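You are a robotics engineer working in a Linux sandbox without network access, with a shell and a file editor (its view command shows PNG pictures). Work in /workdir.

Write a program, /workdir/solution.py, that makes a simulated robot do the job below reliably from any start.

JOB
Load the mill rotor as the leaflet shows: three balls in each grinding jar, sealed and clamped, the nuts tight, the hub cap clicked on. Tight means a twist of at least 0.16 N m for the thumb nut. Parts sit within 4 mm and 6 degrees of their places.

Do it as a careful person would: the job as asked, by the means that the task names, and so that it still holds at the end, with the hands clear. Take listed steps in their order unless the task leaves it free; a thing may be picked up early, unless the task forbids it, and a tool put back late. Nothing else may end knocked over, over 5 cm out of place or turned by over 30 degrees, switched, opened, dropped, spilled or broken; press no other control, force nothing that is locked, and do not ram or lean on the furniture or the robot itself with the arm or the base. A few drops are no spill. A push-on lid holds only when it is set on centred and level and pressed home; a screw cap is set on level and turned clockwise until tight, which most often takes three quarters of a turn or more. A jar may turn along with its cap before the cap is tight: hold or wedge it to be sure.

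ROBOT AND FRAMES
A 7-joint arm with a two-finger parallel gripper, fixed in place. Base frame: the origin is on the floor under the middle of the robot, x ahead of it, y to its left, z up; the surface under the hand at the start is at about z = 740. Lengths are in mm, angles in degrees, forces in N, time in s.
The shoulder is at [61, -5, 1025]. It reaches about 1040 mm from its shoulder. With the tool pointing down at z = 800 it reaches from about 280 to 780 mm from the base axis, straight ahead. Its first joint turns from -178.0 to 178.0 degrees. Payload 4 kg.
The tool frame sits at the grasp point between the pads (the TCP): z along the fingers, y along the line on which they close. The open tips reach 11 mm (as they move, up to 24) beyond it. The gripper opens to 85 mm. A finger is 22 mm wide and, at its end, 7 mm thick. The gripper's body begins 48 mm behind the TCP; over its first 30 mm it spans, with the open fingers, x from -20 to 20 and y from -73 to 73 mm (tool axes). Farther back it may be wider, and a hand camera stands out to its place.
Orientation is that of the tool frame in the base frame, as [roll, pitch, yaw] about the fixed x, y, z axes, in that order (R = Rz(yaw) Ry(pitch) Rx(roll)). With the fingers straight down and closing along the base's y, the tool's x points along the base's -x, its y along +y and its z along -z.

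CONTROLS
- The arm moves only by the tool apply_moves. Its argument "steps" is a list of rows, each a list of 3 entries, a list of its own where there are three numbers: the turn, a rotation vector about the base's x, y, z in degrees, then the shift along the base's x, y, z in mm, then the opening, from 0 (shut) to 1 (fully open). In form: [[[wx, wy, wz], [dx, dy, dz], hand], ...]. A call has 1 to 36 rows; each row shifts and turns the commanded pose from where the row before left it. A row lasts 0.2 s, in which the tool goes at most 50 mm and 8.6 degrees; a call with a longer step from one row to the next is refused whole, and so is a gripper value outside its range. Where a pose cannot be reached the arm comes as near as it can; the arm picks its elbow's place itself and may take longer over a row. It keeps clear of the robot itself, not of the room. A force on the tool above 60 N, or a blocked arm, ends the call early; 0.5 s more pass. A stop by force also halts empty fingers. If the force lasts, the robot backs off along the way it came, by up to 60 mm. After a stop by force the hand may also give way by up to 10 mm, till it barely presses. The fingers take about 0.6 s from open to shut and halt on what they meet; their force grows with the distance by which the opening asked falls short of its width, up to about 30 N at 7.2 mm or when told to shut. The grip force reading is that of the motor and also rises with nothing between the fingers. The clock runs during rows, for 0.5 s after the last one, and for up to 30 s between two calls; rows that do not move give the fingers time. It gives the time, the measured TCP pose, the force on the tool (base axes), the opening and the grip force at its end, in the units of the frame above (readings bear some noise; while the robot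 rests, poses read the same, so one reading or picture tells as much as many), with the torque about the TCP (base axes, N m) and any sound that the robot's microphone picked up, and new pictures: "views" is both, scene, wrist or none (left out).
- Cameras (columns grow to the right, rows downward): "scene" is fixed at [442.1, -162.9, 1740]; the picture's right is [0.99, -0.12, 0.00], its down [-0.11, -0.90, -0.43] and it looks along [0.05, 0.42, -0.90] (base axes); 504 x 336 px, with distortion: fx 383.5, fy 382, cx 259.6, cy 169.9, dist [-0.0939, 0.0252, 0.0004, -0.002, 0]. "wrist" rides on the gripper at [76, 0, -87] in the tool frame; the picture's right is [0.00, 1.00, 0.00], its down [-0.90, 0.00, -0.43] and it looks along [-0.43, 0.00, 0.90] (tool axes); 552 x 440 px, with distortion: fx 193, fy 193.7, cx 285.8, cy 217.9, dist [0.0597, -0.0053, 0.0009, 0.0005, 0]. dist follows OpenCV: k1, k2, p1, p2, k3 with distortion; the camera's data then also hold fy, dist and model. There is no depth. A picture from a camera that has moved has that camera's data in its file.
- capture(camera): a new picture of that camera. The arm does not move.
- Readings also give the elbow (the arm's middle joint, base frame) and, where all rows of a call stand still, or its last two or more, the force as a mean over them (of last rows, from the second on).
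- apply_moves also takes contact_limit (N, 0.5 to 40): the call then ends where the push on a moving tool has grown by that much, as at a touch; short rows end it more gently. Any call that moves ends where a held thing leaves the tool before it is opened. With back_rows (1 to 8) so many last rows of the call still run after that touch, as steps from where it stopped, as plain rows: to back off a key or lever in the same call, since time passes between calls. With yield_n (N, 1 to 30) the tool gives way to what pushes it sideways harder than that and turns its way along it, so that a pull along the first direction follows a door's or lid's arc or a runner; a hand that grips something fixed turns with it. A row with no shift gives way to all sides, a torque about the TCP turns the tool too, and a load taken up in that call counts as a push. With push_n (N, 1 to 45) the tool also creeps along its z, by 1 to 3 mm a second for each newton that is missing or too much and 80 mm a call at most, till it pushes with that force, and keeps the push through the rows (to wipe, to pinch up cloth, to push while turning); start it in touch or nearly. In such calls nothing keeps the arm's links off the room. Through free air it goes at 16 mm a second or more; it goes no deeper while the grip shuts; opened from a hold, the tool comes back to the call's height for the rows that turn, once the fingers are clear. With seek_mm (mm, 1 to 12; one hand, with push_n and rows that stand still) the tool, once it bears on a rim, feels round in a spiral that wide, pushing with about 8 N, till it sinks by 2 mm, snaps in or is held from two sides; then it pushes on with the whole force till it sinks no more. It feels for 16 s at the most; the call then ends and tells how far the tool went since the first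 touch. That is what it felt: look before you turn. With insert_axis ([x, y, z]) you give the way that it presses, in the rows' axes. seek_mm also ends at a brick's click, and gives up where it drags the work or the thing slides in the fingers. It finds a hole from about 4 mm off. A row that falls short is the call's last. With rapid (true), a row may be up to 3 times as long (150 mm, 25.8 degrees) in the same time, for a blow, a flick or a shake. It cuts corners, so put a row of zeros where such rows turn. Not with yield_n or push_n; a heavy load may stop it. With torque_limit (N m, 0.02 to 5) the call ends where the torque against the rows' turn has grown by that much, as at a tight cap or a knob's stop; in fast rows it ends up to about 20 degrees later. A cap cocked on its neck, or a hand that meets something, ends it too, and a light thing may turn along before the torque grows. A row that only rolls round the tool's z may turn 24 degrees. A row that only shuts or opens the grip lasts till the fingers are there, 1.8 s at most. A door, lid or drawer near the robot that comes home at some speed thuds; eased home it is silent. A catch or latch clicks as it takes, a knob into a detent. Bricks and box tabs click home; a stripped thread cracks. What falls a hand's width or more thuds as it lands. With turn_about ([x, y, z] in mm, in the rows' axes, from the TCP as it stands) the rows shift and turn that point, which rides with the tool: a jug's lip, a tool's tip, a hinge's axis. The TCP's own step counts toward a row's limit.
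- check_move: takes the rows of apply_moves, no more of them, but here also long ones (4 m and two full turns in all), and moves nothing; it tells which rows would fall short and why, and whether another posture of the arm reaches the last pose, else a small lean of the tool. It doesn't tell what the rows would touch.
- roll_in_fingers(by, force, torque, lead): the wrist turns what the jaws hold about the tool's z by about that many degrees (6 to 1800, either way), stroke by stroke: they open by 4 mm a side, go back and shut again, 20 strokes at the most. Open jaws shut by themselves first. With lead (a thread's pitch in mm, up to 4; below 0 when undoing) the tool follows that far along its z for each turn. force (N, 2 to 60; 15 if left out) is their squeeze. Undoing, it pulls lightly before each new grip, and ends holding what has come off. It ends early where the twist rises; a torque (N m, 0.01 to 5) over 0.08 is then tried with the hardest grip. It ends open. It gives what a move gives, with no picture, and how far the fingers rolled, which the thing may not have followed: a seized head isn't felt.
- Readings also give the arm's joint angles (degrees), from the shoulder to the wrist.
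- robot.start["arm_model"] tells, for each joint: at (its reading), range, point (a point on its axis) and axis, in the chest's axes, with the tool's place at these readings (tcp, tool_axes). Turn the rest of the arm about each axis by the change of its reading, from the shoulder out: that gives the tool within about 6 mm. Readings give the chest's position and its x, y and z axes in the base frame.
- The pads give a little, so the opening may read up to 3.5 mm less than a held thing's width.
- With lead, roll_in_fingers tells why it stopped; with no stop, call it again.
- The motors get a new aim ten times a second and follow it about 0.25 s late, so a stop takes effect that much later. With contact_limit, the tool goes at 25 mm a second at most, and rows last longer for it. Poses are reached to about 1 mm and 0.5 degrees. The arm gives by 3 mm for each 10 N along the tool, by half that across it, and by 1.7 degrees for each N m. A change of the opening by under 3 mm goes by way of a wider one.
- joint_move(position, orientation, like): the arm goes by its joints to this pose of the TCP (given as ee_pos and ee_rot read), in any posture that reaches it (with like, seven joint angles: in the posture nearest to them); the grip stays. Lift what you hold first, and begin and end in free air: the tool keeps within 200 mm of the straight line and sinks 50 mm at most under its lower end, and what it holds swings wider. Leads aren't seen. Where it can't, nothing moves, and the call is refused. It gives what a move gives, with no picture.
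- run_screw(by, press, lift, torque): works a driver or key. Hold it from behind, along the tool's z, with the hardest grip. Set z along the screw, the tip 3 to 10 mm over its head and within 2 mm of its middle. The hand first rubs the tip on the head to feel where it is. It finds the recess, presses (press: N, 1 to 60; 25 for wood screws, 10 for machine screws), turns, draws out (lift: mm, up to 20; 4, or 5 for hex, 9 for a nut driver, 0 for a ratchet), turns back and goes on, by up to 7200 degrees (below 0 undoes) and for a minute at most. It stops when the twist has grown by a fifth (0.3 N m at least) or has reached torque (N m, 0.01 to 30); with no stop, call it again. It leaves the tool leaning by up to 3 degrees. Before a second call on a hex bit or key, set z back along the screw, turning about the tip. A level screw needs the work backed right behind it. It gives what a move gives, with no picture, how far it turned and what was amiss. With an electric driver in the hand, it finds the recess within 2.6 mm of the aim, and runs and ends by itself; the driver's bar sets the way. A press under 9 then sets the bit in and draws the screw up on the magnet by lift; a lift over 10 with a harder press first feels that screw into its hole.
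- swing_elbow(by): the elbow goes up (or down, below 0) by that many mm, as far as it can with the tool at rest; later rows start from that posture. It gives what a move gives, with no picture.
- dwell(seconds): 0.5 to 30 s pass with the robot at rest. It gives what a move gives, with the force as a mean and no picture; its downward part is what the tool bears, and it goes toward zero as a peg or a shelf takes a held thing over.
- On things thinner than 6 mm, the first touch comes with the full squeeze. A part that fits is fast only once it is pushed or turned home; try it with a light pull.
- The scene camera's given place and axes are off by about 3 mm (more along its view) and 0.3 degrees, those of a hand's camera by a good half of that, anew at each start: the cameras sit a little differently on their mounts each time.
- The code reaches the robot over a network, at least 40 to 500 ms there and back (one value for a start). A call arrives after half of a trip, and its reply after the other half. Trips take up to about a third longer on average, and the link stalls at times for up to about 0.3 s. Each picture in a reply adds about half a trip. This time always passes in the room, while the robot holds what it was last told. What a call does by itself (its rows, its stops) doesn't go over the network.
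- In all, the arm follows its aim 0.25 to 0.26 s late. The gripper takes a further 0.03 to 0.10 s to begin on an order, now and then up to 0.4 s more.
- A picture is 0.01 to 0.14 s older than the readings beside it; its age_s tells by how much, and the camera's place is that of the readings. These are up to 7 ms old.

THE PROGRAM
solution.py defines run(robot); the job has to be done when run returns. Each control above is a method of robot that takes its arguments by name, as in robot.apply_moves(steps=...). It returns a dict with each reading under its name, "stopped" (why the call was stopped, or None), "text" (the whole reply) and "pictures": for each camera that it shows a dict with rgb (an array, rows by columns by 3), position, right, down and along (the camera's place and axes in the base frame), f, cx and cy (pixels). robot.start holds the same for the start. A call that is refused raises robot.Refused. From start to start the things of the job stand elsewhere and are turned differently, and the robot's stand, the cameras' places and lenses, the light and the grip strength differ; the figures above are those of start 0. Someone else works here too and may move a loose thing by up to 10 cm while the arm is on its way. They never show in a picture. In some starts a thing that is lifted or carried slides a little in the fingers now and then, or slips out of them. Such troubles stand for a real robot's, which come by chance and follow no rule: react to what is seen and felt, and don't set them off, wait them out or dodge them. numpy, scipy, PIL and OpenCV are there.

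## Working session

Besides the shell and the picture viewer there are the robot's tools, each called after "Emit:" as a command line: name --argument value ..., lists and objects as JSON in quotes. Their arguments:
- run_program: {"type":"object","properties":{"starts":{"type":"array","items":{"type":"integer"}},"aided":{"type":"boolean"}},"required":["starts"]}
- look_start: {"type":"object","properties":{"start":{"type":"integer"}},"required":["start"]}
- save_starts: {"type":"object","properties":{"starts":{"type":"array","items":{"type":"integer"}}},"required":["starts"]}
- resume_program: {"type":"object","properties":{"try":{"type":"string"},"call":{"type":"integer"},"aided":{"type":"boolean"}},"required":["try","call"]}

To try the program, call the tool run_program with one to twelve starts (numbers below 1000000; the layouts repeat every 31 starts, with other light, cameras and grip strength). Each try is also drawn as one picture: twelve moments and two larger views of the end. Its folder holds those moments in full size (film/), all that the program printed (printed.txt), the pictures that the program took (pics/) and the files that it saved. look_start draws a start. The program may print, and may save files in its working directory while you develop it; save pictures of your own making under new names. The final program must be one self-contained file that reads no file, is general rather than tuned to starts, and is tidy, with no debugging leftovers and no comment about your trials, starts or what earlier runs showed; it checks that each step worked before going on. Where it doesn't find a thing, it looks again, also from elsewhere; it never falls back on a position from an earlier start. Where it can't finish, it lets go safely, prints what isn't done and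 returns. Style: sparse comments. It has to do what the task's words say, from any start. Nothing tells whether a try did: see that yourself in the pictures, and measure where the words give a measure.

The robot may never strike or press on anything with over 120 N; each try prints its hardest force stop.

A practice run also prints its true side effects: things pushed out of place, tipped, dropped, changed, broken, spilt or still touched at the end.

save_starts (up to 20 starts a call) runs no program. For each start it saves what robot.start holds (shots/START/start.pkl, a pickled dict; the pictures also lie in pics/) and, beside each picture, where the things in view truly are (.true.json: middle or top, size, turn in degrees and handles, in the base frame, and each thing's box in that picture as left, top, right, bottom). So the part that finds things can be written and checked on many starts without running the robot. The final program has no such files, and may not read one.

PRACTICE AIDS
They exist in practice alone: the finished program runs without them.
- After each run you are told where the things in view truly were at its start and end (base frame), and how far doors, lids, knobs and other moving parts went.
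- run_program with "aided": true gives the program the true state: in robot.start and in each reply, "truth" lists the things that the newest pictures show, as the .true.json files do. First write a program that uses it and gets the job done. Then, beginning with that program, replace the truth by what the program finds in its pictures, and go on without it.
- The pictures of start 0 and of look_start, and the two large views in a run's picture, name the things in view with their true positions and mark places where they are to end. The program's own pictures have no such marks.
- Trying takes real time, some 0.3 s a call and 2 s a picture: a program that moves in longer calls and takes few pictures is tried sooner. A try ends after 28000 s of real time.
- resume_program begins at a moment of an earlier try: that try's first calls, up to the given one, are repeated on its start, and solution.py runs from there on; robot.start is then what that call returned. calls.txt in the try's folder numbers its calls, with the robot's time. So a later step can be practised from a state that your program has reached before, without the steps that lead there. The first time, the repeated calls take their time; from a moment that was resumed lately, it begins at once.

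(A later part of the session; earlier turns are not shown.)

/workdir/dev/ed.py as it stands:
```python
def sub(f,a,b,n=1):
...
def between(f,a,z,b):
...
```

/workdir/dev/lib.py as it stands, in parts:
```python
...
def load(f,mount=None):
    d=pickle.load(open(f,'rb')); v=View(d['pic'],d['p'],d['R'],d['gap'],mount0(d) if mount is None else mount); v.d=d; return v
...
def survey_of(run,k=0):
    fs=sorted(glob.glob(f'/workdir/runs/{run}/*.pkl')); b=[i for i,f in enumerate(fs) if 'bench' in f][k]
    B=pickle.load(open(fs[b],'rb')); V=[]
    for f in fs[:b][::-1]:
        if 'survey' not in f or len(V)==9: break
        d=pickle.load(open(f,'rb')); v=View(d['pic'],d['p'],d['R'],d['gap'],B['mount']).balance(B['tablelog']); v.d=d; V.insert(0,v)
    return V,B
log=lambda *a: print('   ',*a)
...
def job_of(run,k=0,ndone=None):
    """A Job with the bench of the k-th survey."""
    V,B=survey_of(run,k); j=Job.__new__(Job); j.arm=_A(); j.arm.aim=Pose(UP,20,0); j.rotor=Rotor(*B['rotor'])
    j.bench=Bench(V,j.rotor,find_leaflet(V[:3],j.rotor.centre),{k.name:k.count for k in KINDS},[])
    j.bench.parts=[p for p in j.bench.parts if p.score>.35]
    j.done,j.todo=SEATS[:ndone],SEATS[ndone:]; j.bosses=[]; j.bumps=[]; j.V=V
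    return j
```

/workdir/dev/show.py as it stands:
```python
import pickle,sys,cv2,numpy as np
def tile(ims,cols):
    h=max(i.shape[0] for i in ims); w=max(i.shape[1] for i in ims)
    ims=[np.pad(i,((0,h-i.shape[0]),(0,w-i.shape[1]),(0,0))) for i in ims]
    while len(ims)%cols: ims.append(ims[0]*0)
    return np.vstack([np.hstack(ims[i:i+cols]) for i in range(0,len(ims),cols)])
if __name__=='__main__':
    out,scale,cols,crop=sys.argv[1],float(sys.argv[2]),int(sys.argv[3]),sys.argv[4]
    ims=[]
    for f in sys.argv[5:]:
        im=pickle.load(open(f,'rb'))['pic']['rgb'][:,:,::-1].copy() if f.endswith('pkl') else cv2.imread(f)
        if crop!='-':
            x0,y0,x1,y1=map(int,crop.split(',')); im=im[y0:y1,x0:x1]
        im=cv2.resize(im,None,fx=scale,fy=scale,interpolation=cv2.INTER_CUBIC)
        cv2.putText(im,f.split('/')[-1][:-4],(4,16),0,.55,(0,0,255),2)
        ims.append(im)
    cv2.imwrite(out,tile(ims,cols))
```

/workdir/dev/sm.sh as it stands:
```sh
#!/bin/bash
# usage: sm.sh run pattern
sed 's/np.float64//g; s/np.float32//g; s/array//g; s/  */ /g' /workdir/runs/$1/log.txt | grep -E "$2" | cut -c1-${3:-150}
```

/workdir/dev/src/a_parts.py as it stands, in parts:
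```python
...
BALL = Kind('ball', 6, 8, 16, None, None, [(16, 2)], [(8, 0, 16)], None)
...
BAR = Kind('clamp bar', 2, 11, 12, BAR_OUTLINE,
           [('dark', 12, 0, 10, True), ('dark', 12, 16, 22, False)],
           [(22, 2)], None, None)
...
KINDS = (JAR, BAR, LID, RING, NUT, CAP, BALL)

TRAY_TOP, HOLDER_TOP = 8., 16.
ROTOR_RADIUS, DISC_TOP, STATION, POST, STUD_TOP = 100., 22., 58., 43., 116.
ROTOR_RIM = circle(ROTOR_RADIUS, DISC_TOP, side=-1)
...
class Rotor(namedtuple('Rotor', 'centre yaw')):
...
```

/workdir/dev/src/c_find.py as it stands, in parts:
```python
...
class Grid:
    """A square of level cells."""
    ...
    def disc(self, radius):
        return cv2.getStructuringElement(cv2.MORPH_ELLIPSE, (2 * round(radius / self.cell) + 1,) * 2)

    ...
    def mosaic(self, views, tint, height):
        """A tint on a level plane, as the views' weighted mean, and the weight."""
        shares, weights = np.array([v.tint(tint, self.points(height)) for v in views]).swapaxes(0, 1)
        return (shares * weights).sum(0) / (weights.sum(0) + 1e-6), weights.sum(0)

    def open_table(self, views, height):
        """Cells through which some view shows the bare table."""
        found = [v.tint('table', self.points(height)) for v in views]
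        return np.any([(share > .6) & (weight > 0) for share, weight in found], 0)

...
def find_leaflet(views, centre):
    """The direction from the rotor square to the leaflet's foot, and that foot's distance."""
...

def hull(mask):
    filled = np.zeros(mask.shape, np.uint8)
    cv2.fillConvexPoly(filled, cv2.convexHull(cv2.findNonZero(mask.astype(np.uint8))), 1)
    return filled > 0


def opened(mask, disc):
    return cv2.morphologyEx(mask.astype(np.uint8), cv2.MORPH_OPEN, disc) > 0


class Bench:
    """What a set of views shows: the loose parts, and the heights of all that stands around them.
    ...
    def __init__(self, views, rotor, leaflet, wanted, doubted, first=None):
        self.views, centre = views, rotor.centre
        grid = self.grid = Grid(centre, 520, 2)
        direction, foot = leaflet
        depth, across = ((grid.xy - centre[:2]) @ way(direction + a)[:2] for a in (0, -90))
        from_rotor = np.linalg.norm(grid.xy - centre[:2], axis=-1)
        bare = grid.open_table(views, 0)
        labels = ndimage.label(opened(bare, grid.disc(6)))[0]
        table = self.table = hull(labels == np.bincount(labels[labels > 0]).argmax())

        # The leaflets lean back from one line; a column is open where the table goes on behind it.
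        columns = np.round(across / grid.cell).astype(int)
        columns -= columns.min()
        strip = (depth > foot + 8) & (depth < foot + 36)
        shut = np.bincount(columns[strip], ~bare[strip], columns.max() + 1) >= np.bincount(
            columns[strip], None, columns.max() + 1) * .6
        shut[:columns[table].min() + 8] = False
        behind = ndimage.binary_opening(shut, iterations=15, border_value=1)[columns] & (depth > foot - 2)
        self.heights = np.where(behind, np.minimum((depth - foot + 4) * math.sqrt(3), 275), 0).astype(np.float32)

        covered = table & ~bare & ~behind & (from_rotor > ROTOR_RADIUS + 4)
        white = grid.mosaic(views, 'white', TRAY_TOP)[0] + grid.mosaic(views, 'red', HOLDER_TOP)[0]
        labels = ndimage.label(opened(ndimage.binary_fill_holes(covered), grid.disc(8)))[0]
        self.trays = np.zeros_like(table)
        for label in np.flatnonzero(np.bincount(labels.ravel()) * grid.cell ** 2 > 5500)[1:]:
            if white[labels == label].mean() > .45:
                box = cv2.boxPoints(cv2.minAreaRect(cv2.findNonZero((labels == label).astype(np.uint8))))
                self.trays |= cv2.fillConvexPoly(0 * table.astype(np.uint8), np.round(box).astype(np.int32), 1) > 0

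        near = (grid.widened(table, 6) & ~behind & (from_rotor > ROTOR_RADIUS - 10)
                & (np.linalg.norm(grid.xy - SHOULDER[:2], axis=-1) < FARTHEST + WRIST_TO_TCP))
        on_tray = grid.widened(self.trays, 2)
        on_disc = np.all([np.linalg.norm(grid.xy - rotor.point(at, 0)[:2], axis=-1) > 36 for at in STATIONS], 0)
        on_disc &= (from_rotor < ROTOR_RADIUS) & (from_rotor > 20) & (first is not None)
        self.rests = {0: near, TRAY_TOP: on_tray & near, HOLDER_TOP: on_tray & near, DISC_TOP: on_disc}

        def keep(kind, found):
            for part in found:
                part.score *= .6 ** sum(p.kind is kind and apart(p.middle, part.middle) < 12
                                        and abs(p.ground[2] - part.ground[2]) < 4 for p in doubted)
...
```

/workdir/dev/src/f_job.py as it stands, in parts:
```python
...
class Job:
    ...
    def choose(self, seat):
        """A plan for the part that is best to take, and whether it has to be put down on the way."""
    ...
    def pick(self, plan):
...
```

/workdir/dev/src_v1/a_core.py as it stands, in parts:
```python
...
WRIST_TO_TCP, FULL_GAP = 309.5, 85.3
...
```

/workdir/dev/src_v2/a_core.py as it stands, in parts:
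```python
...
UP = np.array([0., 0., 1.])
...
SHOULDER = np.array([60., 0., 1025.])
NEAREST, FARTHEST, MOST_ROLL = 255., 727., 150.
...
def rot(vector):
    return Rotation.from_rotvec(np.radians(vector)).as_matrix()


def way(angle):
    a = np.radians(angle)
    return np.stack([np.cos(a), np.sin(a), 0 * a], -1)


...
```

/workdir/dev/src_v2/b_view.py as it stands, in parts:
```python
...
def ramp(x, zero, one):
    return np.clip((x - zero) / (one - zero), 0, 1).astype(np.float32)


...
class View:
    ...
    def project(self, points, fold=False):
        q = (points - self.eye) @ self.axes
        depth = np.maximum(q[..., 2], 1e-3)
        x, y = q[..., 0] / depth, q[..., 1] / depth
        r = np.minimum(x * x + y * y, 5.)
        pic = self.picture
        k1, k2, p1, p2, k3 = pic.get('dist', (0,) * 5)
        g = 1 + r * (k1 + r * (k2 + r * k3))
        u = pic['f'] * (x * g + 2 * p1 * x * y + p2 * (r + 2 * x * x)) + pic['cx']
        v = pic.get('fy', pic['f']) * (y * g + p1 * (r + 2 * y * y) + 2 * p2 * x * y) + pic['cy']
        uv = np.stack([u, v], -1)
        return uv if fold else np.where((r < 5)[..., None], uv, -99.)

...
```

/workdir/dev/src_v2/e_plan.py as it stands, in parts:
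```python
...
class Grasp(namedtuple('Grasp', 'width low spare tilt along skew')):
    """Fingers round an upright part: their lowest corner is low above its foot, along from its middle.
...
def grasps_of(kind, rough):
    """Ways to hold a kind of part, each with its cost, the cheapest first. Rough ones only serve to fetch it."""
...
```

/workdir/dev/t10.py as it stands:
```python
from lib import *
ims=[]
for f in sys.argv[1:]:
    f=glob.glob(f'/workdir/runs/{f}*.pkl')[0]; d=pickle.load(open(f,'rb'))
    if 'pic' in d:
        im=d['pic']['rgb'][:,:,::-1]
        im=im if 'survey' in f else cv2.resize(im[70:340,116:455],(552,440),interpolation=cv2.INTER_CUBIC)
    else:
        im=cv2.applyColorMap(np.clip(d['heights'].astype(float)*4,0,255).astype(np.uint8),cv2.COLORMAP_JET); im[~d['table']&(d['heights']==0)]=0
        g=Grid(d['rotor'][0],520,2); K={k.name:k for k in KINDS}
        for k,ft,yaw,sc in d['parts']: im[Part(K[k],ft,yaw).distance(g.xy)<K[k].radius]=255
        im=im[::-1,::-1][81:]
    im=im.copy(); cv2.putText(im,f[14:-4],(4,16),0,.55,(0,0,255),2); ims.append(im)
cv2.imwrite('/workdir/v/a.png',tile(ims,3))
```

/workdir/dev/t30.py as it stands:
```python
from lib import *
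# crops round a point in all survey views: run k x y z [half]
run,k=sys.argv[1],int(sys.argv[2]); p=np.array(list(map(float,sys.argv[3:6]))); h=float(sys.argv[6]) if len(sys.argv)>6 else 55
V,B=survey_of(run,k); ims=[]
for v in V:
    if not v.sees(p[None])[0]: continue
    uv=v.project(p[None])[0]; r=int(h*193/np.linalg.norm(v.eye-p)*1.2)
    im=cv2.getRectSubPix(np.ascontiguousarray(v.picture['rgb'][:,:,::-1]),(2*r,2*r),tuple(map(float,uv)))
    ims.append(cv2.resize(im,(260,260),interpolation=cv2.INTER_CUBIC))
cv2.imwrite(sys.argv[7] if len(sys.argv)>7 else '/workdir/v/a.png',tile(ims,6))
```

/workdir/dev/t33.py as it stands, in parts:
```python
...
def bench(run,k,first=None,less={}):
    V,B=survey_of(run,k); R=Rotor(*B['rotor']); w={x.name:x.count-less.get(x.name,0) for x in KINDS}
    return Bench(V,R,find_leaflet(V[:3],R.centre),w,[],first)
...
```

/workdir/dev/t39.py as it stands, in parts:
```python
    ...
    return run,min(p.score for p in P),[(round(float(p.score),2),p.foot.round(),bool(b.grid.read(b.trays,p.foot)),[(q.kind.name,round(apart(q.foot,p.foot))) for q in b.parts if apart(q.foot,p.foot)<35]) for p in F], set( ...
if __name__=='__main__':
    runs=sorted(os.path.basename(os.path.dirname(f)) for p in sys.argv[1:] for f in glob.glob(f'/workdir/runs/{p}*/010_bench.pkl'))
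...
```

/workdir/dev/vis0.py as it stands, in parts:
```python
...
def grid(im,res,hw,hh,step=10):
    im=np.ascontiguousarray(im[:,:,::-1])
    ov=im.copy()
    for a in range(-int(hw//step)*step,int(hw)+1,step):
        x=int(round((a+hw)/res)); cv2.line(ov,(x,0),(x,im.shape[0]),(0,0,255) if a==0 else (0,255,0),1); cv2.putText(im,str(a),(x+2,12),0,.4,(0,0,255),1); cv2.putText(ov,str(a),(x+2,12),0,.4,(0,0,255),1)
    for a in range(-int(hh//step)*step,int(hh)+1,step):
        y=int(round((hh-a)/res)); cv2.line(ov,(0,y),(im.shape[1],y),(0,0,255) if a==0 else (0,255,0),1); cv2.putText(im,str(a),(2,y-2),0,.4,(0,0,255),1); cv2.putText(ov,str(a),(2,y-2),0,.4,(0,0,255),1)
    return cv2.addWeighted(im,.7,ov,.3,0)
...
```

```bash
cd /workdir/dev; ./sm.sh 027_start10 "TROUBLE|hub cap|bench|RIGHT|anyhow|close" 200 | head -30; ./sm.sh 027_start25 "TROUBLE|held seal|bench|RIGHT" 200; ./sm.sh 027_start20 "TROUBLE|bench|RIGHT|anyhow|fresh" 200; python3 st.py 027
```

```text
 hub cap 0.71[610. 22. 740.] 
[10 bench t=38 call 13]
PLAN hub cap (0.0, 0.0) 0.5 False (24, 3, 14, 0, 0, 0) 22 27
hover hub cap [610.35 21.85 740. ] []
TROUBLE the hub cap is not where it was seen 
anyhow hub cap [608.31 -28.55 740. ] 0.45/34/126 0.43/7/8 0.38/34/109 0.36/175/-177 0.34/147/-55 0.31/26/-68
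 hub cap 0.45[613. -37. 747.]34 
[21 bench t=92 call 30]
[22 close t=119 call 31]
[23 close t=126 call 32]
[24 close t=130 call 33]
anyhow hub cap [610.41 -33.15 740. ] 0.60/2/-9 0.49/177/173 0.35/11/7 0.34/89/-89 0.34/91/91 0.34/88/-79
PLAN hub cap (0.0, 0.0) 0.4 False (24, 3, 14, 0, 0, 0) -103 -103
hover hub cap [607.99 -28.34 740. ] [(([0.04, 0.09, 0. ]), 0.9)]
held hub cap [-0.33 0. 27.8 ] 0.1 [-0.18 0.03 0.55] 1.0 TRUE [-0.38 -0.5 0.7 ] [817.0, 836.0]
insert hub cap [ 0.13 0.44 -0.1 ] [-0.3 -0.5 0.4] ['snap']
verify hub cap [-0.01 0.6 -0.18] 0.0 0.9
TROUBLE stopped in row 10: the held thing left the tool; the commanded pose is now the measured one 
anyhow thumb nut [572.91 90.55 740. ] 0.60/88/-86 0.60/88/-86 0.59/88/-86 0.54/91/95 0.53/91/95 0.52/91/95
[80 bench t=682 call 308]
[87 close t=1019 call 436]
[88 close t=1024 call 437]
[89 close t=1027 call 438]
anyhow thumb nut [571.81 94.11 740. ] 0.68/90/-86 0.67/90/-86 0.67/90/-86 0.46/90/95 0.45/91/95 0.35/88/102
RIGHT thumb nut [571.93 94.11 754.21] 90 -86 10.1 [ 28.4 2.21 7. -30. 8. 0. ] -86 -> [437.05 396.06 764.25] -45 60 -0.1024841224040074
[90 close t=1060 call 451]
[91 close t=1067 call 452]
[92 close t=1074 call 453]
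anyhow thumb nut [447.17 385.9 740. ] 0.83/0/119 0.82/1/154 0.82/1/154 0.80/1/86 0.37/23/59 0.28/53/147
[10 bench t=41 call 13]
held seal ring [ 0.03 -0. 18.5 ] 0.0 [ 0.27 0. -0.25] 0.62 TRUE [-0.37 0.06 0.7 ] [865.0, 870.0]
held seal ring [-0.13 0.01 18.5 ] 0.1 [-2.12 0.04 -1.83] 0.51 TRUE [0.93 0.19 6.8 ] [872.0, 878.0]
TROUBLE the seal ring has shifted in the fingers 
held seal ring [ 0.17 0. 21.8 ] -0.1 [-0.13 0.05 -2.46] 0.66 TRUE [0.26 0.17 0.1 ] [866.0, 872.0]
[10 bench t=38 call 13]
TROUBLE stopped in row 8: the held thing left the tool; the commanded pose is now the measured one 
[56 bench t=372 call 195]
TROUBLE stopped in row 9: the held thing left the tool; the commanded pose is now the measured one 
[70 bench t=452 call 229]
027_start10 lid [0.5, -0.24, 3.6] seek [-0.7  -1.84 -0.9 ] None
027_start11 lid [0.45, 2.19, 5.6] seek [-1.75 -0.71  0.  ] stopped in row 2: it sank and bears again, or
027_start11 clamp bar [0.4, 1.24, 5.5] seek [0.6  1.14 0.7 ] stopped in row 2: it sank and bears again, or is
027_start20 seal ring [-0.62, 0.83, 11.3] seek [-0.92  0.23 -0.1 ] stopped in row 2: it sank and bears again, or
insert hub cap 7 lat rms/max 0.55 0.88 z [-0.1  -0.1   0.1   0.34  0.39]
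insert jar 14 lat rms/max 0.8 1.27 z [-0.2  -0.1   0.    0.41  3.6 ]
insert seal ring 12 lat rms/max 0.73 1.09 z [-0.1  -0.09  0.1   1.04 11.3 ]
insert lid 12 lat rms/max 1.04 2.24 z [-0.3  -0.19 -0.1   3.25  5.6 ]
insert clamp bar 12 lat rms/max 0.77 1.3 z [0.4  0.4  0.6  3.17 5.5 ]
insert nut 24 lat rms/max 0.54 1.39 z [-2.2  -1.07 -0.5  -0.09  2.2 ]
verify hub cap 7 off [0.41 0.42 0.44 0.63] z -0.32 0.23 share [0.86 0.86 0.86 0.9  0.93]
verify jar 14 off [1.19 1.21 1.26 1.52] z -0.03 0.76 share [0.61 0.64 0.67 0.68 0.72]
verify seal ring 12 off [1.5  1.7  2.2  2.65] z -1.31 -0.56 share [0.53 0.54 0.55 0.55 0.58]
verify lid 12 off [1.47 1.88 2.48 2.55] z -0.27 0.68 share [0.82 0.83 0.83 0.84 0.86]
verify clamp bar 12 off [1.37 1.51 2.02 2.15] z -1.43 0.68 share [0.62 0.65 0.67 0.67 0.68]
verify thumb nut 24 off [0.49 0.55 0.56 0.95] z -0.18 0.36 share [0.69 0.71 0.73 0.73 0.78]
held hub cap 7 x [0.56 1.09 1.1 ] tilt [0.35 0.35 0.55] share [0.95 1.   1.   1.  ]
held jar 14 x [1.26 1.36 1.51] tilt [0.79 0.82 0.85] share [0.65 0.67 0.7  0.71]
held seal ring 13 x [0.46 0.51 2.12] tilt [1.83 2.35 2.46] share [0.51 0.59 0.59 0.6 ]
held lid 12 x [0.52 0.63 0.66] tilt [1.45 1.55 2.83] share [0.35 0.49 0.59 0.6 ]
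held clamp bar 12 x [0.36 0.38 1.11] tilt [1.73 2.78 2.86] share [0.55 0.57 0.73 0.75]
held thumb nut 25 x [0.61 1.14 2.52] tilt [1.16 1.39 2.15] share [0.53 0.53 0.65 0.71]
hover hub cap [0.   0.52 0.66 0.68 0.72 0.76]
hover jar [0.45 0.52 0.55 0.55 0.61 0.76]
hover ball [0.69 0.7  0.71 0.73 0.73 0.74]
hover seal ring [0.38 0.39 0.39 0.4  0.42 0.42]
hover lid [0.77 0.78 0.79 0.86 0.89 0.9 ]
hover clamp bar [0.58 0.59 0.63 0.65 0.66 0.67]
hover thumb nut [0.   0.84 0.86 0.9  0.9  0.94]
```

```bash
cd /workdir/dev; ls /workdir/runs/027_start26/*bench* /workdir/runs/027_start30/*bench*; python3 t10.py 027_start26/071 027_start26/070 027_start26/010 027_start30/089 027_start30/088 027_start30/010; cp ../v/a.png ../v/b.png; python3 t30.py 027_start26 2 595 138 748 80 /workdir/v/1.png; python3 t30.py 027_start30 2 982 226 748 120 /workdir/v/2.png; python3 - <<'E'
import cv2,numpy as np
ims=[cv2.imread(f'/workdir/v/{i}.png')[:260] for i in (1,2)]
w=max(i.shape[1] for i in ims)
cv2.imwrite('/workdir/v/a.png',np.vstack([np.pad(i,((0,0),(0,w-i.shape[1]),(0,0))) for i in ims]))
E
./sm.sh 027_start30 "." 200 | tail -42 | head -30
```

```text
/workdir/runs/027_start26/010_bench.pkl
/workdir/runs/027_start26/041_bench.pkl
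/workdir/runs/027_start26/056_bench.pkl
/workdir/runs/027_start26/071_bench.pkl
/workdir/runs/027_start26/086_bench.pkl
/workdir/runs/027_start26/101_bench.pkl
/workdir/runs/027_start26/116_bench.pkl
/workdir/runs/027_start26/131_bench.pkl
/workdir/runs/027_start26/146_bench.pkl
/workdir/runs/027_start30/010_bench.pkl
/workdir/runs/027_start30/073_bench.pkl
/workdir/runs/027_start30/089_bench.pkl
/workdir/runs/027_start30/105_bench.pkl
/workdir/runs/027_start30/121_bench.pkl
/workdir/runs/027_start30/137_bench.pkl
/workdir/runs/027_start30/153_bench.pkl
/workdir/runs/027_start30/169_bench.pkl
/workdir/runs/027_start30/185_bench.pkl
anyhow thumb nut [982.33 226.47 740. ] 0.89/1/39 0.89/1/23 0.88/1/19 0.88/0/50 0.49/40/-144 0.47/81/-126
anyhow thumb nut [982.33 226.47 748. ] 0.46/3/49 0.41/2/69 0.39/179/-133 0.38/3/87 0.37/40/-106 0.35/40/-141
anyhow thumb nut [982.33 226.47 756. ] 0.42/5/49 0.34/83/-141 0.34/41/-109 0.32/89/-145 0.30/146/34 0.30/87/-89
leaflet ((44.220347842433746), (124.0)) 
 thumb nut 0.93[982. 226. 740.]
[169 bench t=1185 call 515]
TROUBLE there is no way to take the thumb nut 
calibrate [622.21 229.69 47.14 73.19 -1.55 -85.56 -20.08 -20.09 88.38] 0.45
calibrate [622.09 229.64 47.09 73.19 -1.57 -85.48 -20.06 -20.09 88.41] 0.44
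anyhow thumb nut [982.54 226.31 740. ] 0.93/1/40 0.88/1/46 0.87/1/63 0.86/1/64 0.56/79/-144 0.55/79/-145
leaflet ((44.22241028208074), (124.0)) 
 thumb nut 0.93[983. 226. 740.]
[185 bench t=1242 call 537]
PLAN thumb nut (58.0, -43.0) 13.0 True (28.5, 3, 14, 64, 0, 0) 44 90
[186 hover t=1254 call 538]
hover thumb nut [982.54 226.31 740. ] [(([-0.25, 0.07, 0. ]), 1.0)] 1.0
grip 28.5 28.5
PLAN thumb nut (58.0, -43.0) 3.2 False (28.5, 3, 14, 0, 0, 0) 90 165
[187 hover t=1284 call 550]
hover thumb nut [580.09 -0.36 740. ] [(([-0.96, 0.82, 0. ]), 0.96)]
grip 28.9 28.5
[188 over t=1294 call 557]
held thumb nut [-0.2 0.01 26.7 ] -0.1 [-0.36 -0. -0.27] 0.86 TRUE [-0.66 -0.11 0.4 ] [884.0, 900.0]
rotor [0.18 0.29 0.01] 0.38
guide [0.3 0.22] 0.62
nut touch True [-0.14 -0.21 -0.7 ]
tug [-2.6 -0.8 -9. ] 0.0 6
stroke 478 False [0.02 0.34 0.37] [-1.3 0.3 -0.5] [0.05 0.04 0.01]
stroke 766 False [-0.08 0.34 -0.13] [-1.6 0.1 -0.4] [-0.07 -0.02 -0.04]
stroke 1054 False [0.12 0.64 0.07] [-1.1 -0.3 -0.3] [0.13 0.08 0. ]
```

View /workdir/v/b.png

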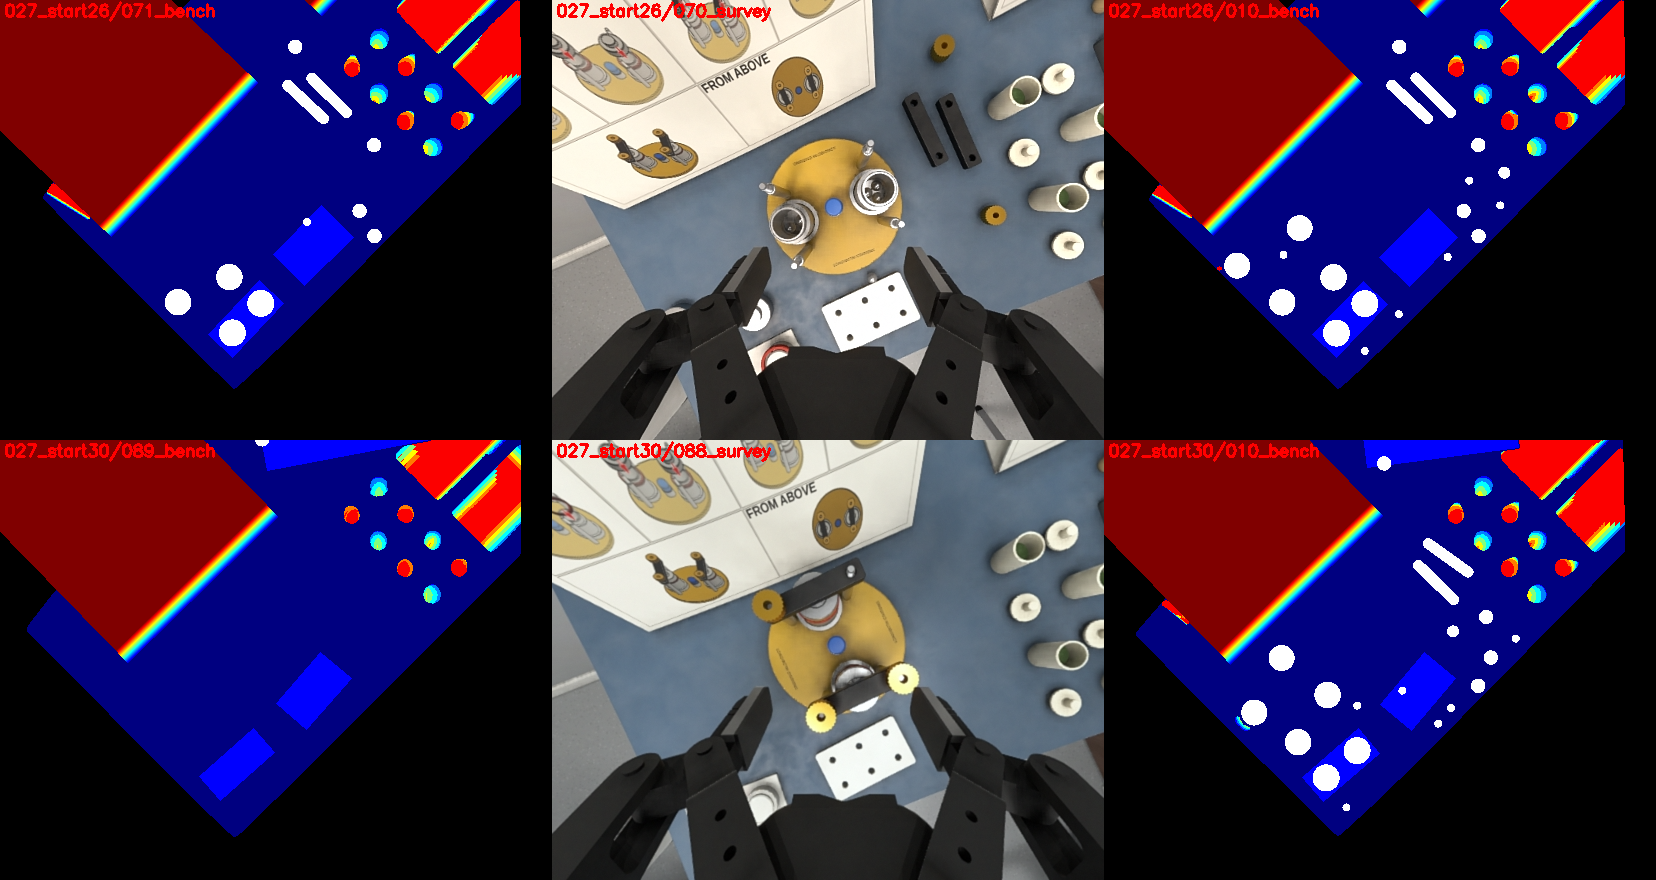

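View /workdir/v/a.png

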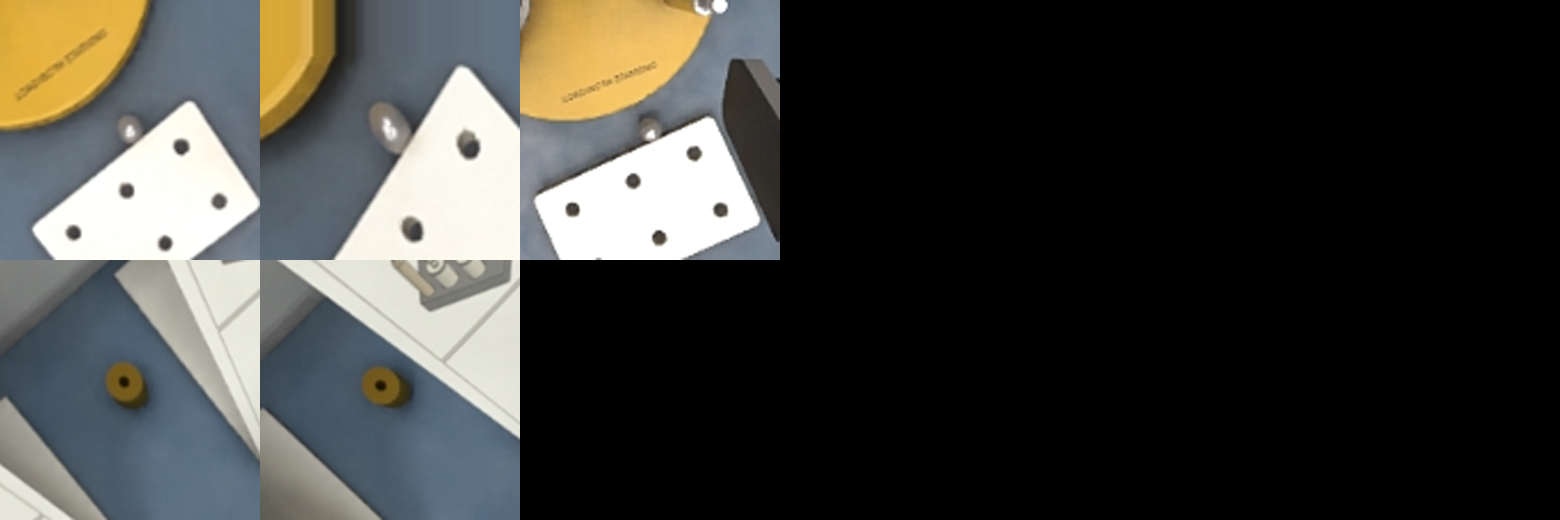

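```bash
cd /workdir/dev; cat truth.py; python3 - <<'E'
import glob,pickle,collections,numpy as np
S=collections.defaultdict(collections.Counter)
for f in glob.glob('/workdir/runs/0[12]*/00[1-9]_survey.pkl'):
    d=pickle.load(open(f,'rb'))
    for t in d.get('truth') or []:
        S[t['name']][tuple(t.get('size') or t.get('size_mm') or [])]+=1
        if t['name']=='ball rest': ex=t
for k,v in S.items(): print(k,dict(v.most_common(5)))
print(ex)
E
python3 t30.py 027_start30 2 960 200 748 400 /workdir/v/a.png; ls /workdir/runs/027_start30/pics | head -5
```

```text
import json,numpy as np
def truth(s):
    T={}
    for c in ('scene','wrist'):
        for t in json.load(open(f'/workdir/shots/{s%31}/pics/000_{c}.true.json'))['things']:
            T[(t['name'],tuple(t['centre']))]=t
    return list(T.values())
mill rotor {(200.0, 200.0, 116.0): 576}
grinding jar {(52.0, 52.0, 55.0): 1129}
grinding ball {(16.0, 16.0, 16.0): 3037}
seal ring {(54.0, 54.0, 5.0): 1151}
grinding jar lid {(53.0, 53.0, 22.0): 1136}
clamp bar {(22.0, 112.0, 12.0): 1152}
hub cap {(24.0, 24.0, 18.0): 568}
thumb nut {(29.0, 28.0, 16.0): 467}
000_scene.json
000_scene.png
000_wrist.json
000_wrist.png
004_scene.jsonTraceback (most recent call last):
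  File "<stdin>", line 9, in <module>
NameError: name 'ex' is not defined. Did you mean: 'hex'?
```

```bash
cd /workdir/dev; python3 - <<'E'
import glob,json,collections
S=collections.defaultdict(collections.Counter)
for f in glob.glob('/workdir/shots/*/pics/*.true.json')+glob.glob('/workdir/runs/*/**/*.true.json',recursive=True):
    for t in json.load(open(f))['things']:
        S[t['name']][tuple(t.get('size') or [])]+=1
for k,v in S.items(): print(k,dict(v.most_common(5)))
E
cat > t41.py <<'E'
from lib import *
import multiprocessing as mp
def one(run):
    cv2.setNumThreads(1)
    V,B=survey_of(run,0); R=Rotor(*B['rotor']); g=Grid(R.centre,520,2)
    b=Bench(V,R,find_leaflet(V[:3],R.centre),{x.name:0 for x in KINDS},[])
    ims=[]
    for tint,h in (('white',8),('table',8),('pale',8)):
        ims.append(g.mosaic(V,tint,h)[0])
    im=(np.dstack(ims)*255).astype(np.uint8)
    e=b.trays^ndimage.binary_erosion(b.trays); im[e]=(0,255,255)
    im=im[::-1,::-1].copy(); cv2.putText(im,run,(4,16),0,.55,(255,255,255),2)
    L=ndimage.label(b.trays)[0]
    return im,[np.round(np.sort(cv2.minAreaRect(cv2.findNonZero((L==l).astype(np.uint8)))[1])*2) for l in range(1,L.max()+1)]
if __name__=='__main__':
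    runs=sys.argv[1:]
    with mp.Pool(2) as pool: res=pool.map(one,runs)
    for r,x in zip(runs,res): print(r,x[1])
    cv2.imwrite('/workdir/v/a.png',tile([r[0] for r in res],3))
E
python3 t41.py 027_start30 027_start26 027_start25 027_start10 027_start11 027_start22
```

```text
mill rotor {(200.0, 200.0, 116.0): 62}
grinding jar {(52.0, 52.0, 55.0): 124}
grinding ball {(16.0, 16.0, 16.0): 362}
seal ring {(54.0, 54.0, 5.0): 124}
grinding jar lid {(53.0, 53.0, 22.0): 122}
clamp bar {(22.0, 112.0, 12.0): 124}
hub cap {(24.0, 24.0, 18.0): 62}
thumb nut {(29.0, 28.0, 16.0): 12}
027_start30 [array([ 67., 150.]), array([ 82., 138.]), array([157., 306.])]
027_start26 [array([ 68., 148.]), array([ 85., 139.])]
027_start25 [array([ 68., 147.]), array([ 84., 140.])]
027_start10 [array([ 65., 147.]), array([ 82., 137.])]
027_start11 [array([ 67., 150.]), array([ 83., 137.])]
027_start22 [array([ 68., 149.]), array([ 83., 137.])]
```

View /workdir/v/a.png

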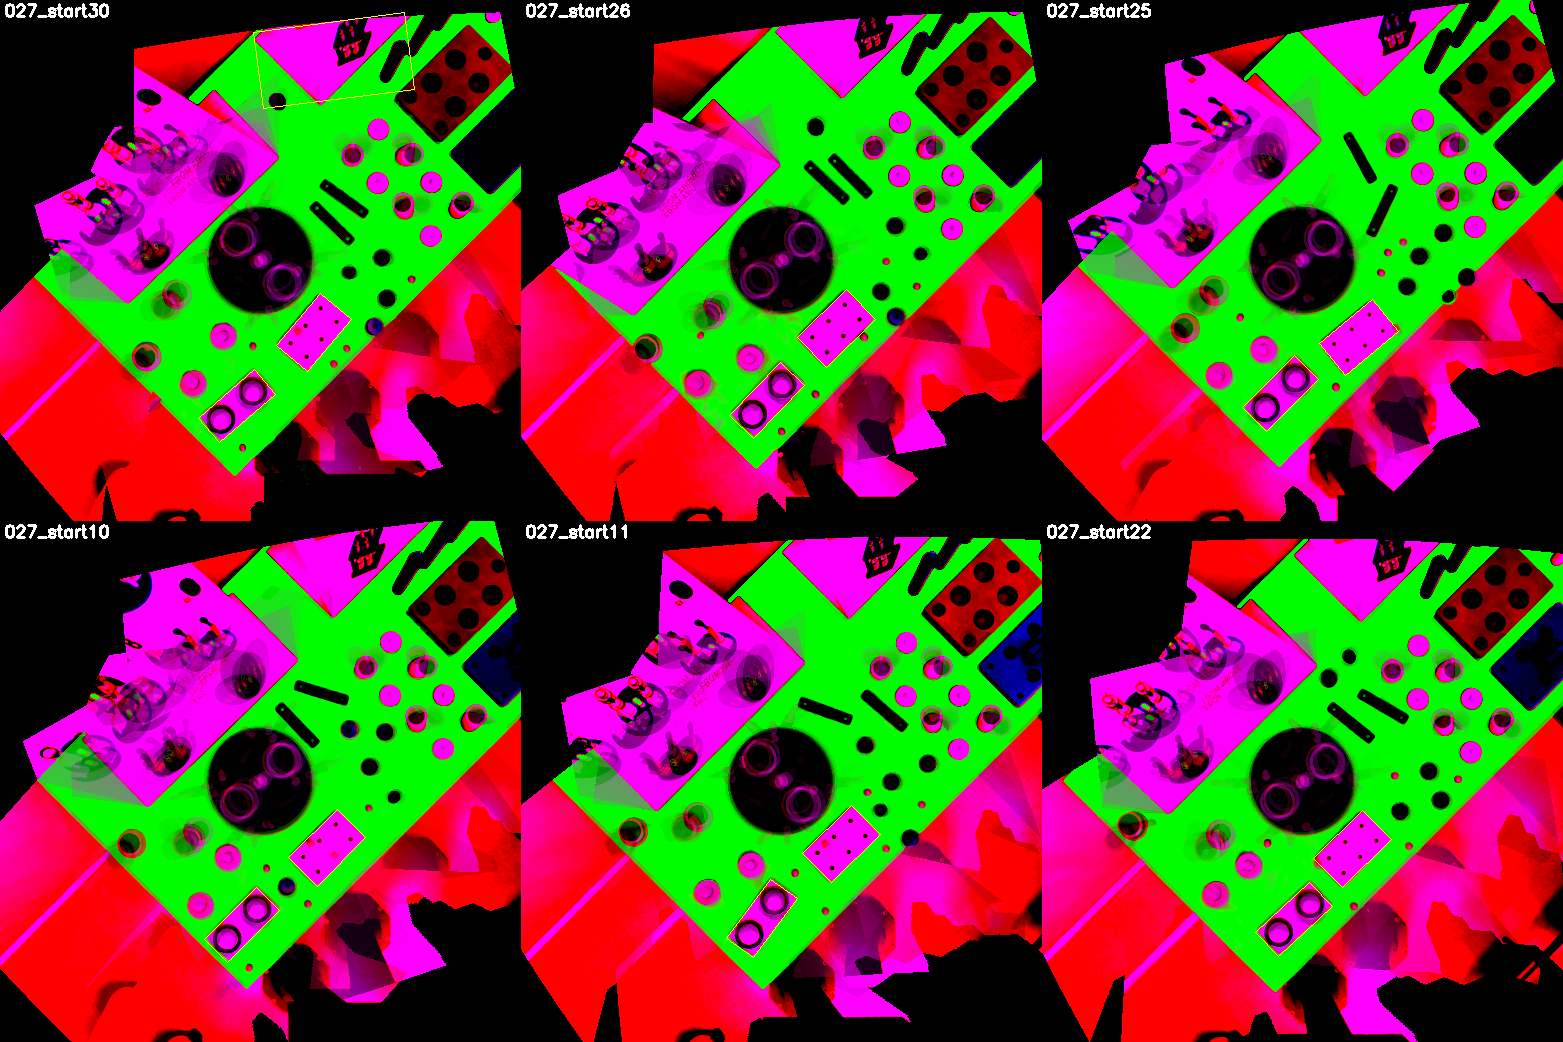

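```bash
cd /workdir/dev; cp -r src src_v3; cat > e6.py <<'E'
from ed import *
sub('b_view', "        depth = np.maximum(q[..., 2], 1e-3)\n", "        depth = np.maximum(q[..., 2], np.linalg.norm(q[..., :2], axis=-1) / 20 + 1e-3)\n")
sub('a_parts', "TRAY_TOP, HOLDER_TOP = 8., 16.\n", "TRAY_SIZES, TRAY_TOP, HOLDER_TOP = ((136, 80), (146, 64)), 8., 16.\n")
sub('c_find', '''def hull(mask):''', '''def find_trays(views, grid, allowed):
    """The cells under the light trays that balls and rings are laid out on."""
    def beyond(xy, size, yaw):
        return (abs(xy @ rot(UP * yaw)[:2, :2]) - np.divide(size, 2)).max(-1)

    light = np.minimum(grid.mosaic(views, 'pale', TRAY_TOP)[0] + grid.mosaic(views, 'white', TRAY_TOP)[0]
                       + grid.mosaic(views, 'red', HOLDER_TOP)[0], 1).astype(np.float32)
    trays, offsets = np.zeros(light.shape, bool), Grid((0, 0), 46 * grid.cell, grid.cell).xy
    for size in TRAY_SIZES:
        free, matches = allowed & ~grid.widened(trays, 20), []
        for yaw in range(0, 180, 2):
            inside, widened = (ramp(beyond(offsets, size, yaw) - margin, 1, -1) for margin in (0, 8))
            score = free * cv2.filter2D(light, -1, inside / inside.sum() - (widened - inside) / (widened - inside).sum())
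            matches.append((score.max(), yaw, score.argmax()))
        score, yaw, cell = max(matches)
        log('tray', size, round(float(score), 2), yaw, grid.xy.reshape(-1, 2)[cell])  #DBG
        if score > .4:
            trays |= beyond(grid.xy - grid.xy.reshape(-1, 2)[cell], size, yaw) < 1
    return trays


def leaflet_heights(grid, centre, leaflet, bare, table):
    """Leaflets lean back from the first one's line or from behind it, wherever the table does not go on."""
    direction, foot = leaflet
    depth, across = ((grid.xy - centre[:2]) @ way(direction + a)[:2] for a in (0, -90))
    columns = np.round((across - across.min()) / grid.cell).astype(int)
    heights, count = np.zeros(bare.shape, np.float32), columns.max() + 1
    for line in foot + np.arange(0, 70, 6):
        strip = (depth > line + 2) & (depth < line + 30)
        shut = np.bincount(columns[strip], ~bare[strip], count) >= .6 * np.bincount(columns[strip], None, count)
        shut[:columns[table].min() + 8] = False
        behind = ndimage.binary_opening(shut, iterations=15, border_value=1)[columns] & (depth > line - 2)
        heights[behind] = np.maximum(heights, np.minimum((depth - line + 4) * math.sqrt(3), 275))[behind]
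    return heights


def hull(mask):''')
between('c_find', "        direction, foot = leaflet\n        depth, across = ((grid.xy - centre[:2]) @ way(direction + a)[:2] for a in (0, -90))\n        from_rotor", "        on_tray = grid.widened(self.trays, 2)", '''        from_rotor = np.linalg.norm(grid.xy - centre[:2], axis=-1)
        bare = grid.open_table(views, 0)
        labels = ndimage.label(opened(bare, grid.disc(6)))[0]
        table = self.table = hull(labels == np.bincount(labels[labels > 0]).argmax())
        self.heights = leaflet_heights(grid, centre, leaflet, bare, table)
        behind = self.heights > 0
        covered = table & ~bare & ~behind & (from_rotor > ROTOR_RADIUS + 4)
        near = (grid.widened(table, 6) & ~behind & (from_rotor > ROTOR_RADIUS - 10)
                & (np.linalg.norm(grid.xy - SHOULDER[:2], axis=-1) < FARTHEST + WRIST_TO_TCP))
        self.trays = find_trays(views, grid, near)
''')
E
cat ed.py; python3 e6.py; sed -n '/^class Bench/,/def keep/p' src/c_find.py
cat > t42.py <<'E'
from lib import *
import multiprocessing as mp
def one(run):
    cv2.setNumThreads(1)
    run,k=(run.split(':')+['0'])[:2]
    V,B=survey_of(run,int(k)); R=Rotor(*B['rotor']); g=Grid(R.centre,520,2)
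    t=time.time()
    b=Bench(V,R,find_leaflet(V[:3],R.centre),{x.name:0 for x in KINDS},[])
    print(run,round(time.time()-t,1))
    im=(np.dstack([g.mosaic(V,t,8)[0] for t in ('white','table','pale')])*120).astype(np.uint8)
    e=b.trays^ndimage.binary_erosion(b.trays); im[e]=(0,255,255)
    for h,c in ((9,(255,255,255)),(100,(0,0,255))):
        m=b.heights>h; im[m^ndimage.binary_erosion(m)]=c
    im=im[::-1,::-1].copy(); cv2.putText(im,run,(4,16),0,.55,(255,255,255),2)
    return im
if __name__=='__main__':
    with mp.Pool(2) as pool: res=pool.map(one,sys.argv[1:])
    cv2.imwrite('/workdir/v/a.png',tile(res,3))
E
python3 t42.py 027_start30 027_start26:2 027_start25 027_start10 027_start30:2 027_start22
```

```text
def sub(f,a,b,n=1):
    p='/workdir/dev/src/'+f.replace('.py','')+'.py'; s=open(p).read(); assert s.count(a)>=1,(f,a); assert n!=1 or s.count(a)==1,(f,a,s.count(a)); open(p,'w').write(s.replace(a,b))
def between(f,a,z,b):
    p='/workdir/dev/src/'+f.replace('.py','')+'.py'; s=open(p).read(); i=s.index(a); j=s.index(z,i) if z else len(s); open(p,'w').write(s[:i]+b+s[j:])
class Bench:
    """What a set of views shows: the loose parts, and the heights of all that stands around them.
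    Given the first such survey, it also looks for parts that have fallen since."""

    def __init__(self, views, rotor, leaflet, wanted, doubted, first=None):
        self.views, centre = views, rotor.centre
        grid = self.grid = Grid(centre, 520, 2)
        from_rotor = np.linalg.norm(grid.xy - centre[:2], axis=-1)
        bare = grid.open_table(views, 0)
        labels = ndimage.label(opened(bare, grid.disc(6)))[0]
        table = self.table = hull(labels == np.bincount(labels[labels > 0]).argmax())
        self.heights = leaflet_heights(grid, centre, leaflet, bare, table)
        behind = self.heights > 0
        covered = table & ~bare & ~behind & (from_rotor > ROTOR_RADIUS + 4)
        near = (grid.widened(table, 6) & ~behind & (from_rotor > ROTOR_RADIUS - 10)
                & (np.linalg.norm(grid.xy - SHOULDER[:2], axis=-1) < FARTHEST + WRIST_TO_TCP))
        self.trays = find_trays(views, grid, near)
        on_tray = grid.widened(self.trays, 2)
        on_disc = np.all([np.linalg.norm(grid.xy - rotor.point(at, 0)[:2], axis=-1) > 36 for at in STATIONS], 0)
        on_disc &= (from_rotor < ROTOR_RADIUS) & (from_rotor > 20) & (first is not None)
        self.rests = {0: near, TRAY_TOP: on_tray & near, HOLDER_TOP: on_tray & near, DISC_TOP: on_disc}

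        def keep(kind, found):
    tray (136, 80) 0.78 134 [543.05 120.43]
    tray (146, 64) 0.76 136 [401.05 256.43]
027_start26 6.2
    tray (136, 80) 0.71 130 [520.33 193.07]
    tray (146, 64) 0.75 136 [408.33 347.07]
027_start25 6.1
    tray (136, 80) 0.82 140 [478.15 123.62]
    tray (146, 64) 0.79 132 [332.15 273.62]
027_start30 6.1
    tray (136, 80) 0.82 140 [478.12 123.72]
    tray (146, 64) 0.81 132 [332.12 275.72]
027_start30 6.3
    tray (136, 80) 0.83 136 [506.98 157.79]
    tray (146, 64) 0.8 136 [356.98 323.79]
027_start10 6.2
    tray (136, 80) 0.77 134 [582.86  18.19]
    tray (146, 64) 0.77 132 [444.86 136.19]
027_start22 6.0
```

View /workdir/v/a.png

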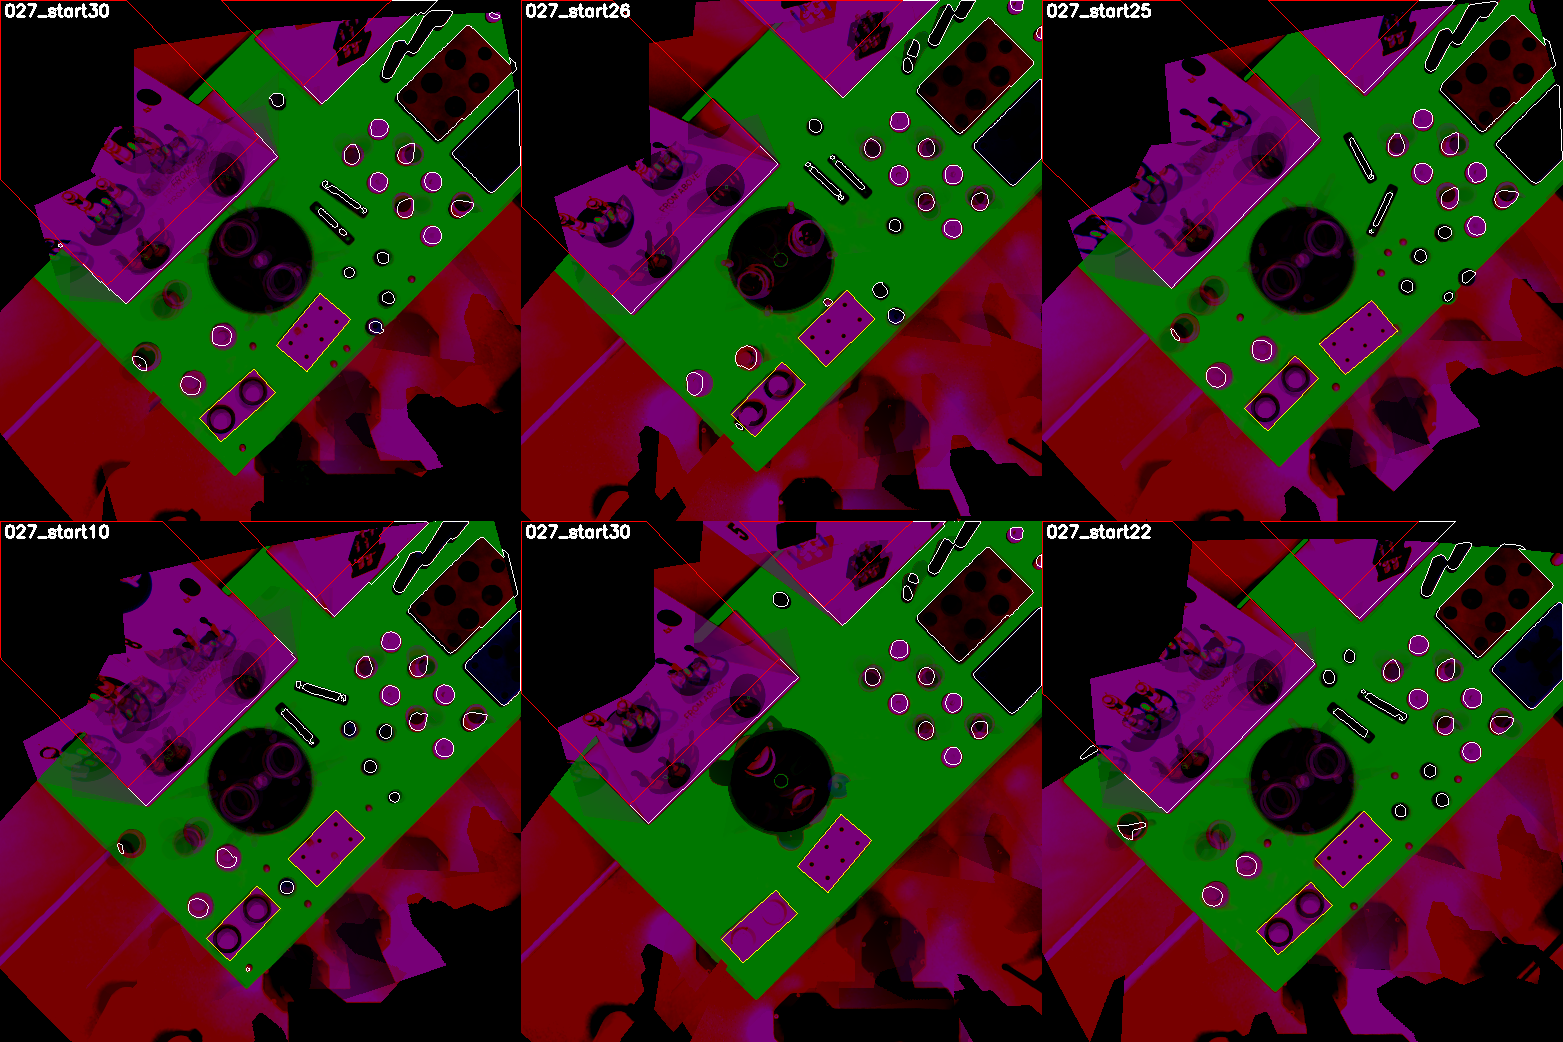

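```bash
cd /workdir/dev; cat > e7.py <<'E'
from ed import *
between('e_plan', "def grasps_of(kind, rough):", "def headings_for", '''def grasps_of(kind, rough):
    """Ways to hold a kind of part, each with its cost, the cheapest first. Rough ones only serve to fetch it."""
    places, skews, found = {0: 0}, [0], []
    if kind is BAR:
        places, skews = {along: abs(along) / 8 for along in range(-45, 31, 15)}, range(-30, 31, 10) if rough else [0]
    elif kind is BALL or rough and kind.radius < 15:
        places = {0: 0, -6: 4, 6: 4}
    for (rank, (width, low)), tilt, along, skew, (spare, cost) in product(
            enumerate(kind.grips), range(0, 65 if rough else 41, 8), places, skews, ((14, 0), (8, 2))):
        lean, slope, slant = math.sin(math.radians(tilt)), math.tan(math.radians(tilt)), math.radians(abs(skew))
        spare += round(width / math.cos(slant) - width + (22 + 10 * slope) * math.tan(slant))
        if low + (11 - 9 * lean) * lean < kind.height - 2.5 and (kind is BAR or not along or tilt < 20):
            found.append((cost + 2 * rank + tilt / 12 + (tilt / 25) ** 2 + places[along] + abs(skew) / 5,
                          Grasp(width, low, spare, tilt, along, skew)))
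    return sorted(found)


''')
E
python3 e7.py; sed -i 's/j.bumps=\[\]; j.V=V/j.bumps=[]; j.shunned=[]; j.V=V/' lib.py; cat > t43.py <<'E'
from lib import *
for run,k,n in (('027_start26',1,8),('027_start26',2,8),('027_start26',3,8),('027_start30',1,18),('027_start30',2,18),('027_start30',3,18)):
    j=job_of(run,k,n); t=time.time()
    try:
        plan,staged=j.choose(j.todo[0]); print(run,k,j.todo[0].kind.name,plan.part.foot,round(plan.cost,1),staged,tuple(plan.grasp),round(plan.pick.heading),round(time.time()-t,1))
    except Lost as e: print(run,k,e,[p.foot for p in j.bench.parts if p.kind is j.todo[0].kind])
E
python3 t43.py | grep -v tray
```

```text
027_start26 1 ball [594.18 137.41 740.  ] 12.1 False (16, 2, 14, 16, 6, 0) 44 1.9
027_start26 2 ball [594.41 137.57 740.  ] 10.4 False (16, 2, 14, 0, 6, 0) 44 0.5
027_start26 3 ball [594.53 137.17 740.  ] 11.1 False (16, 2, 14, 8, 6, 0) 44 0.4
027_start30 1 there is no way to take the thumb nut [array([982.61, 226.27, 740.  ])]
027_start30 2 there is no way to take the thumb nut [array([982.43, 226.6 , 740.  ])]
027_start30 3 there is no way to take the thumb nut [array([982.52, 226.6 , 740.  ])]
```

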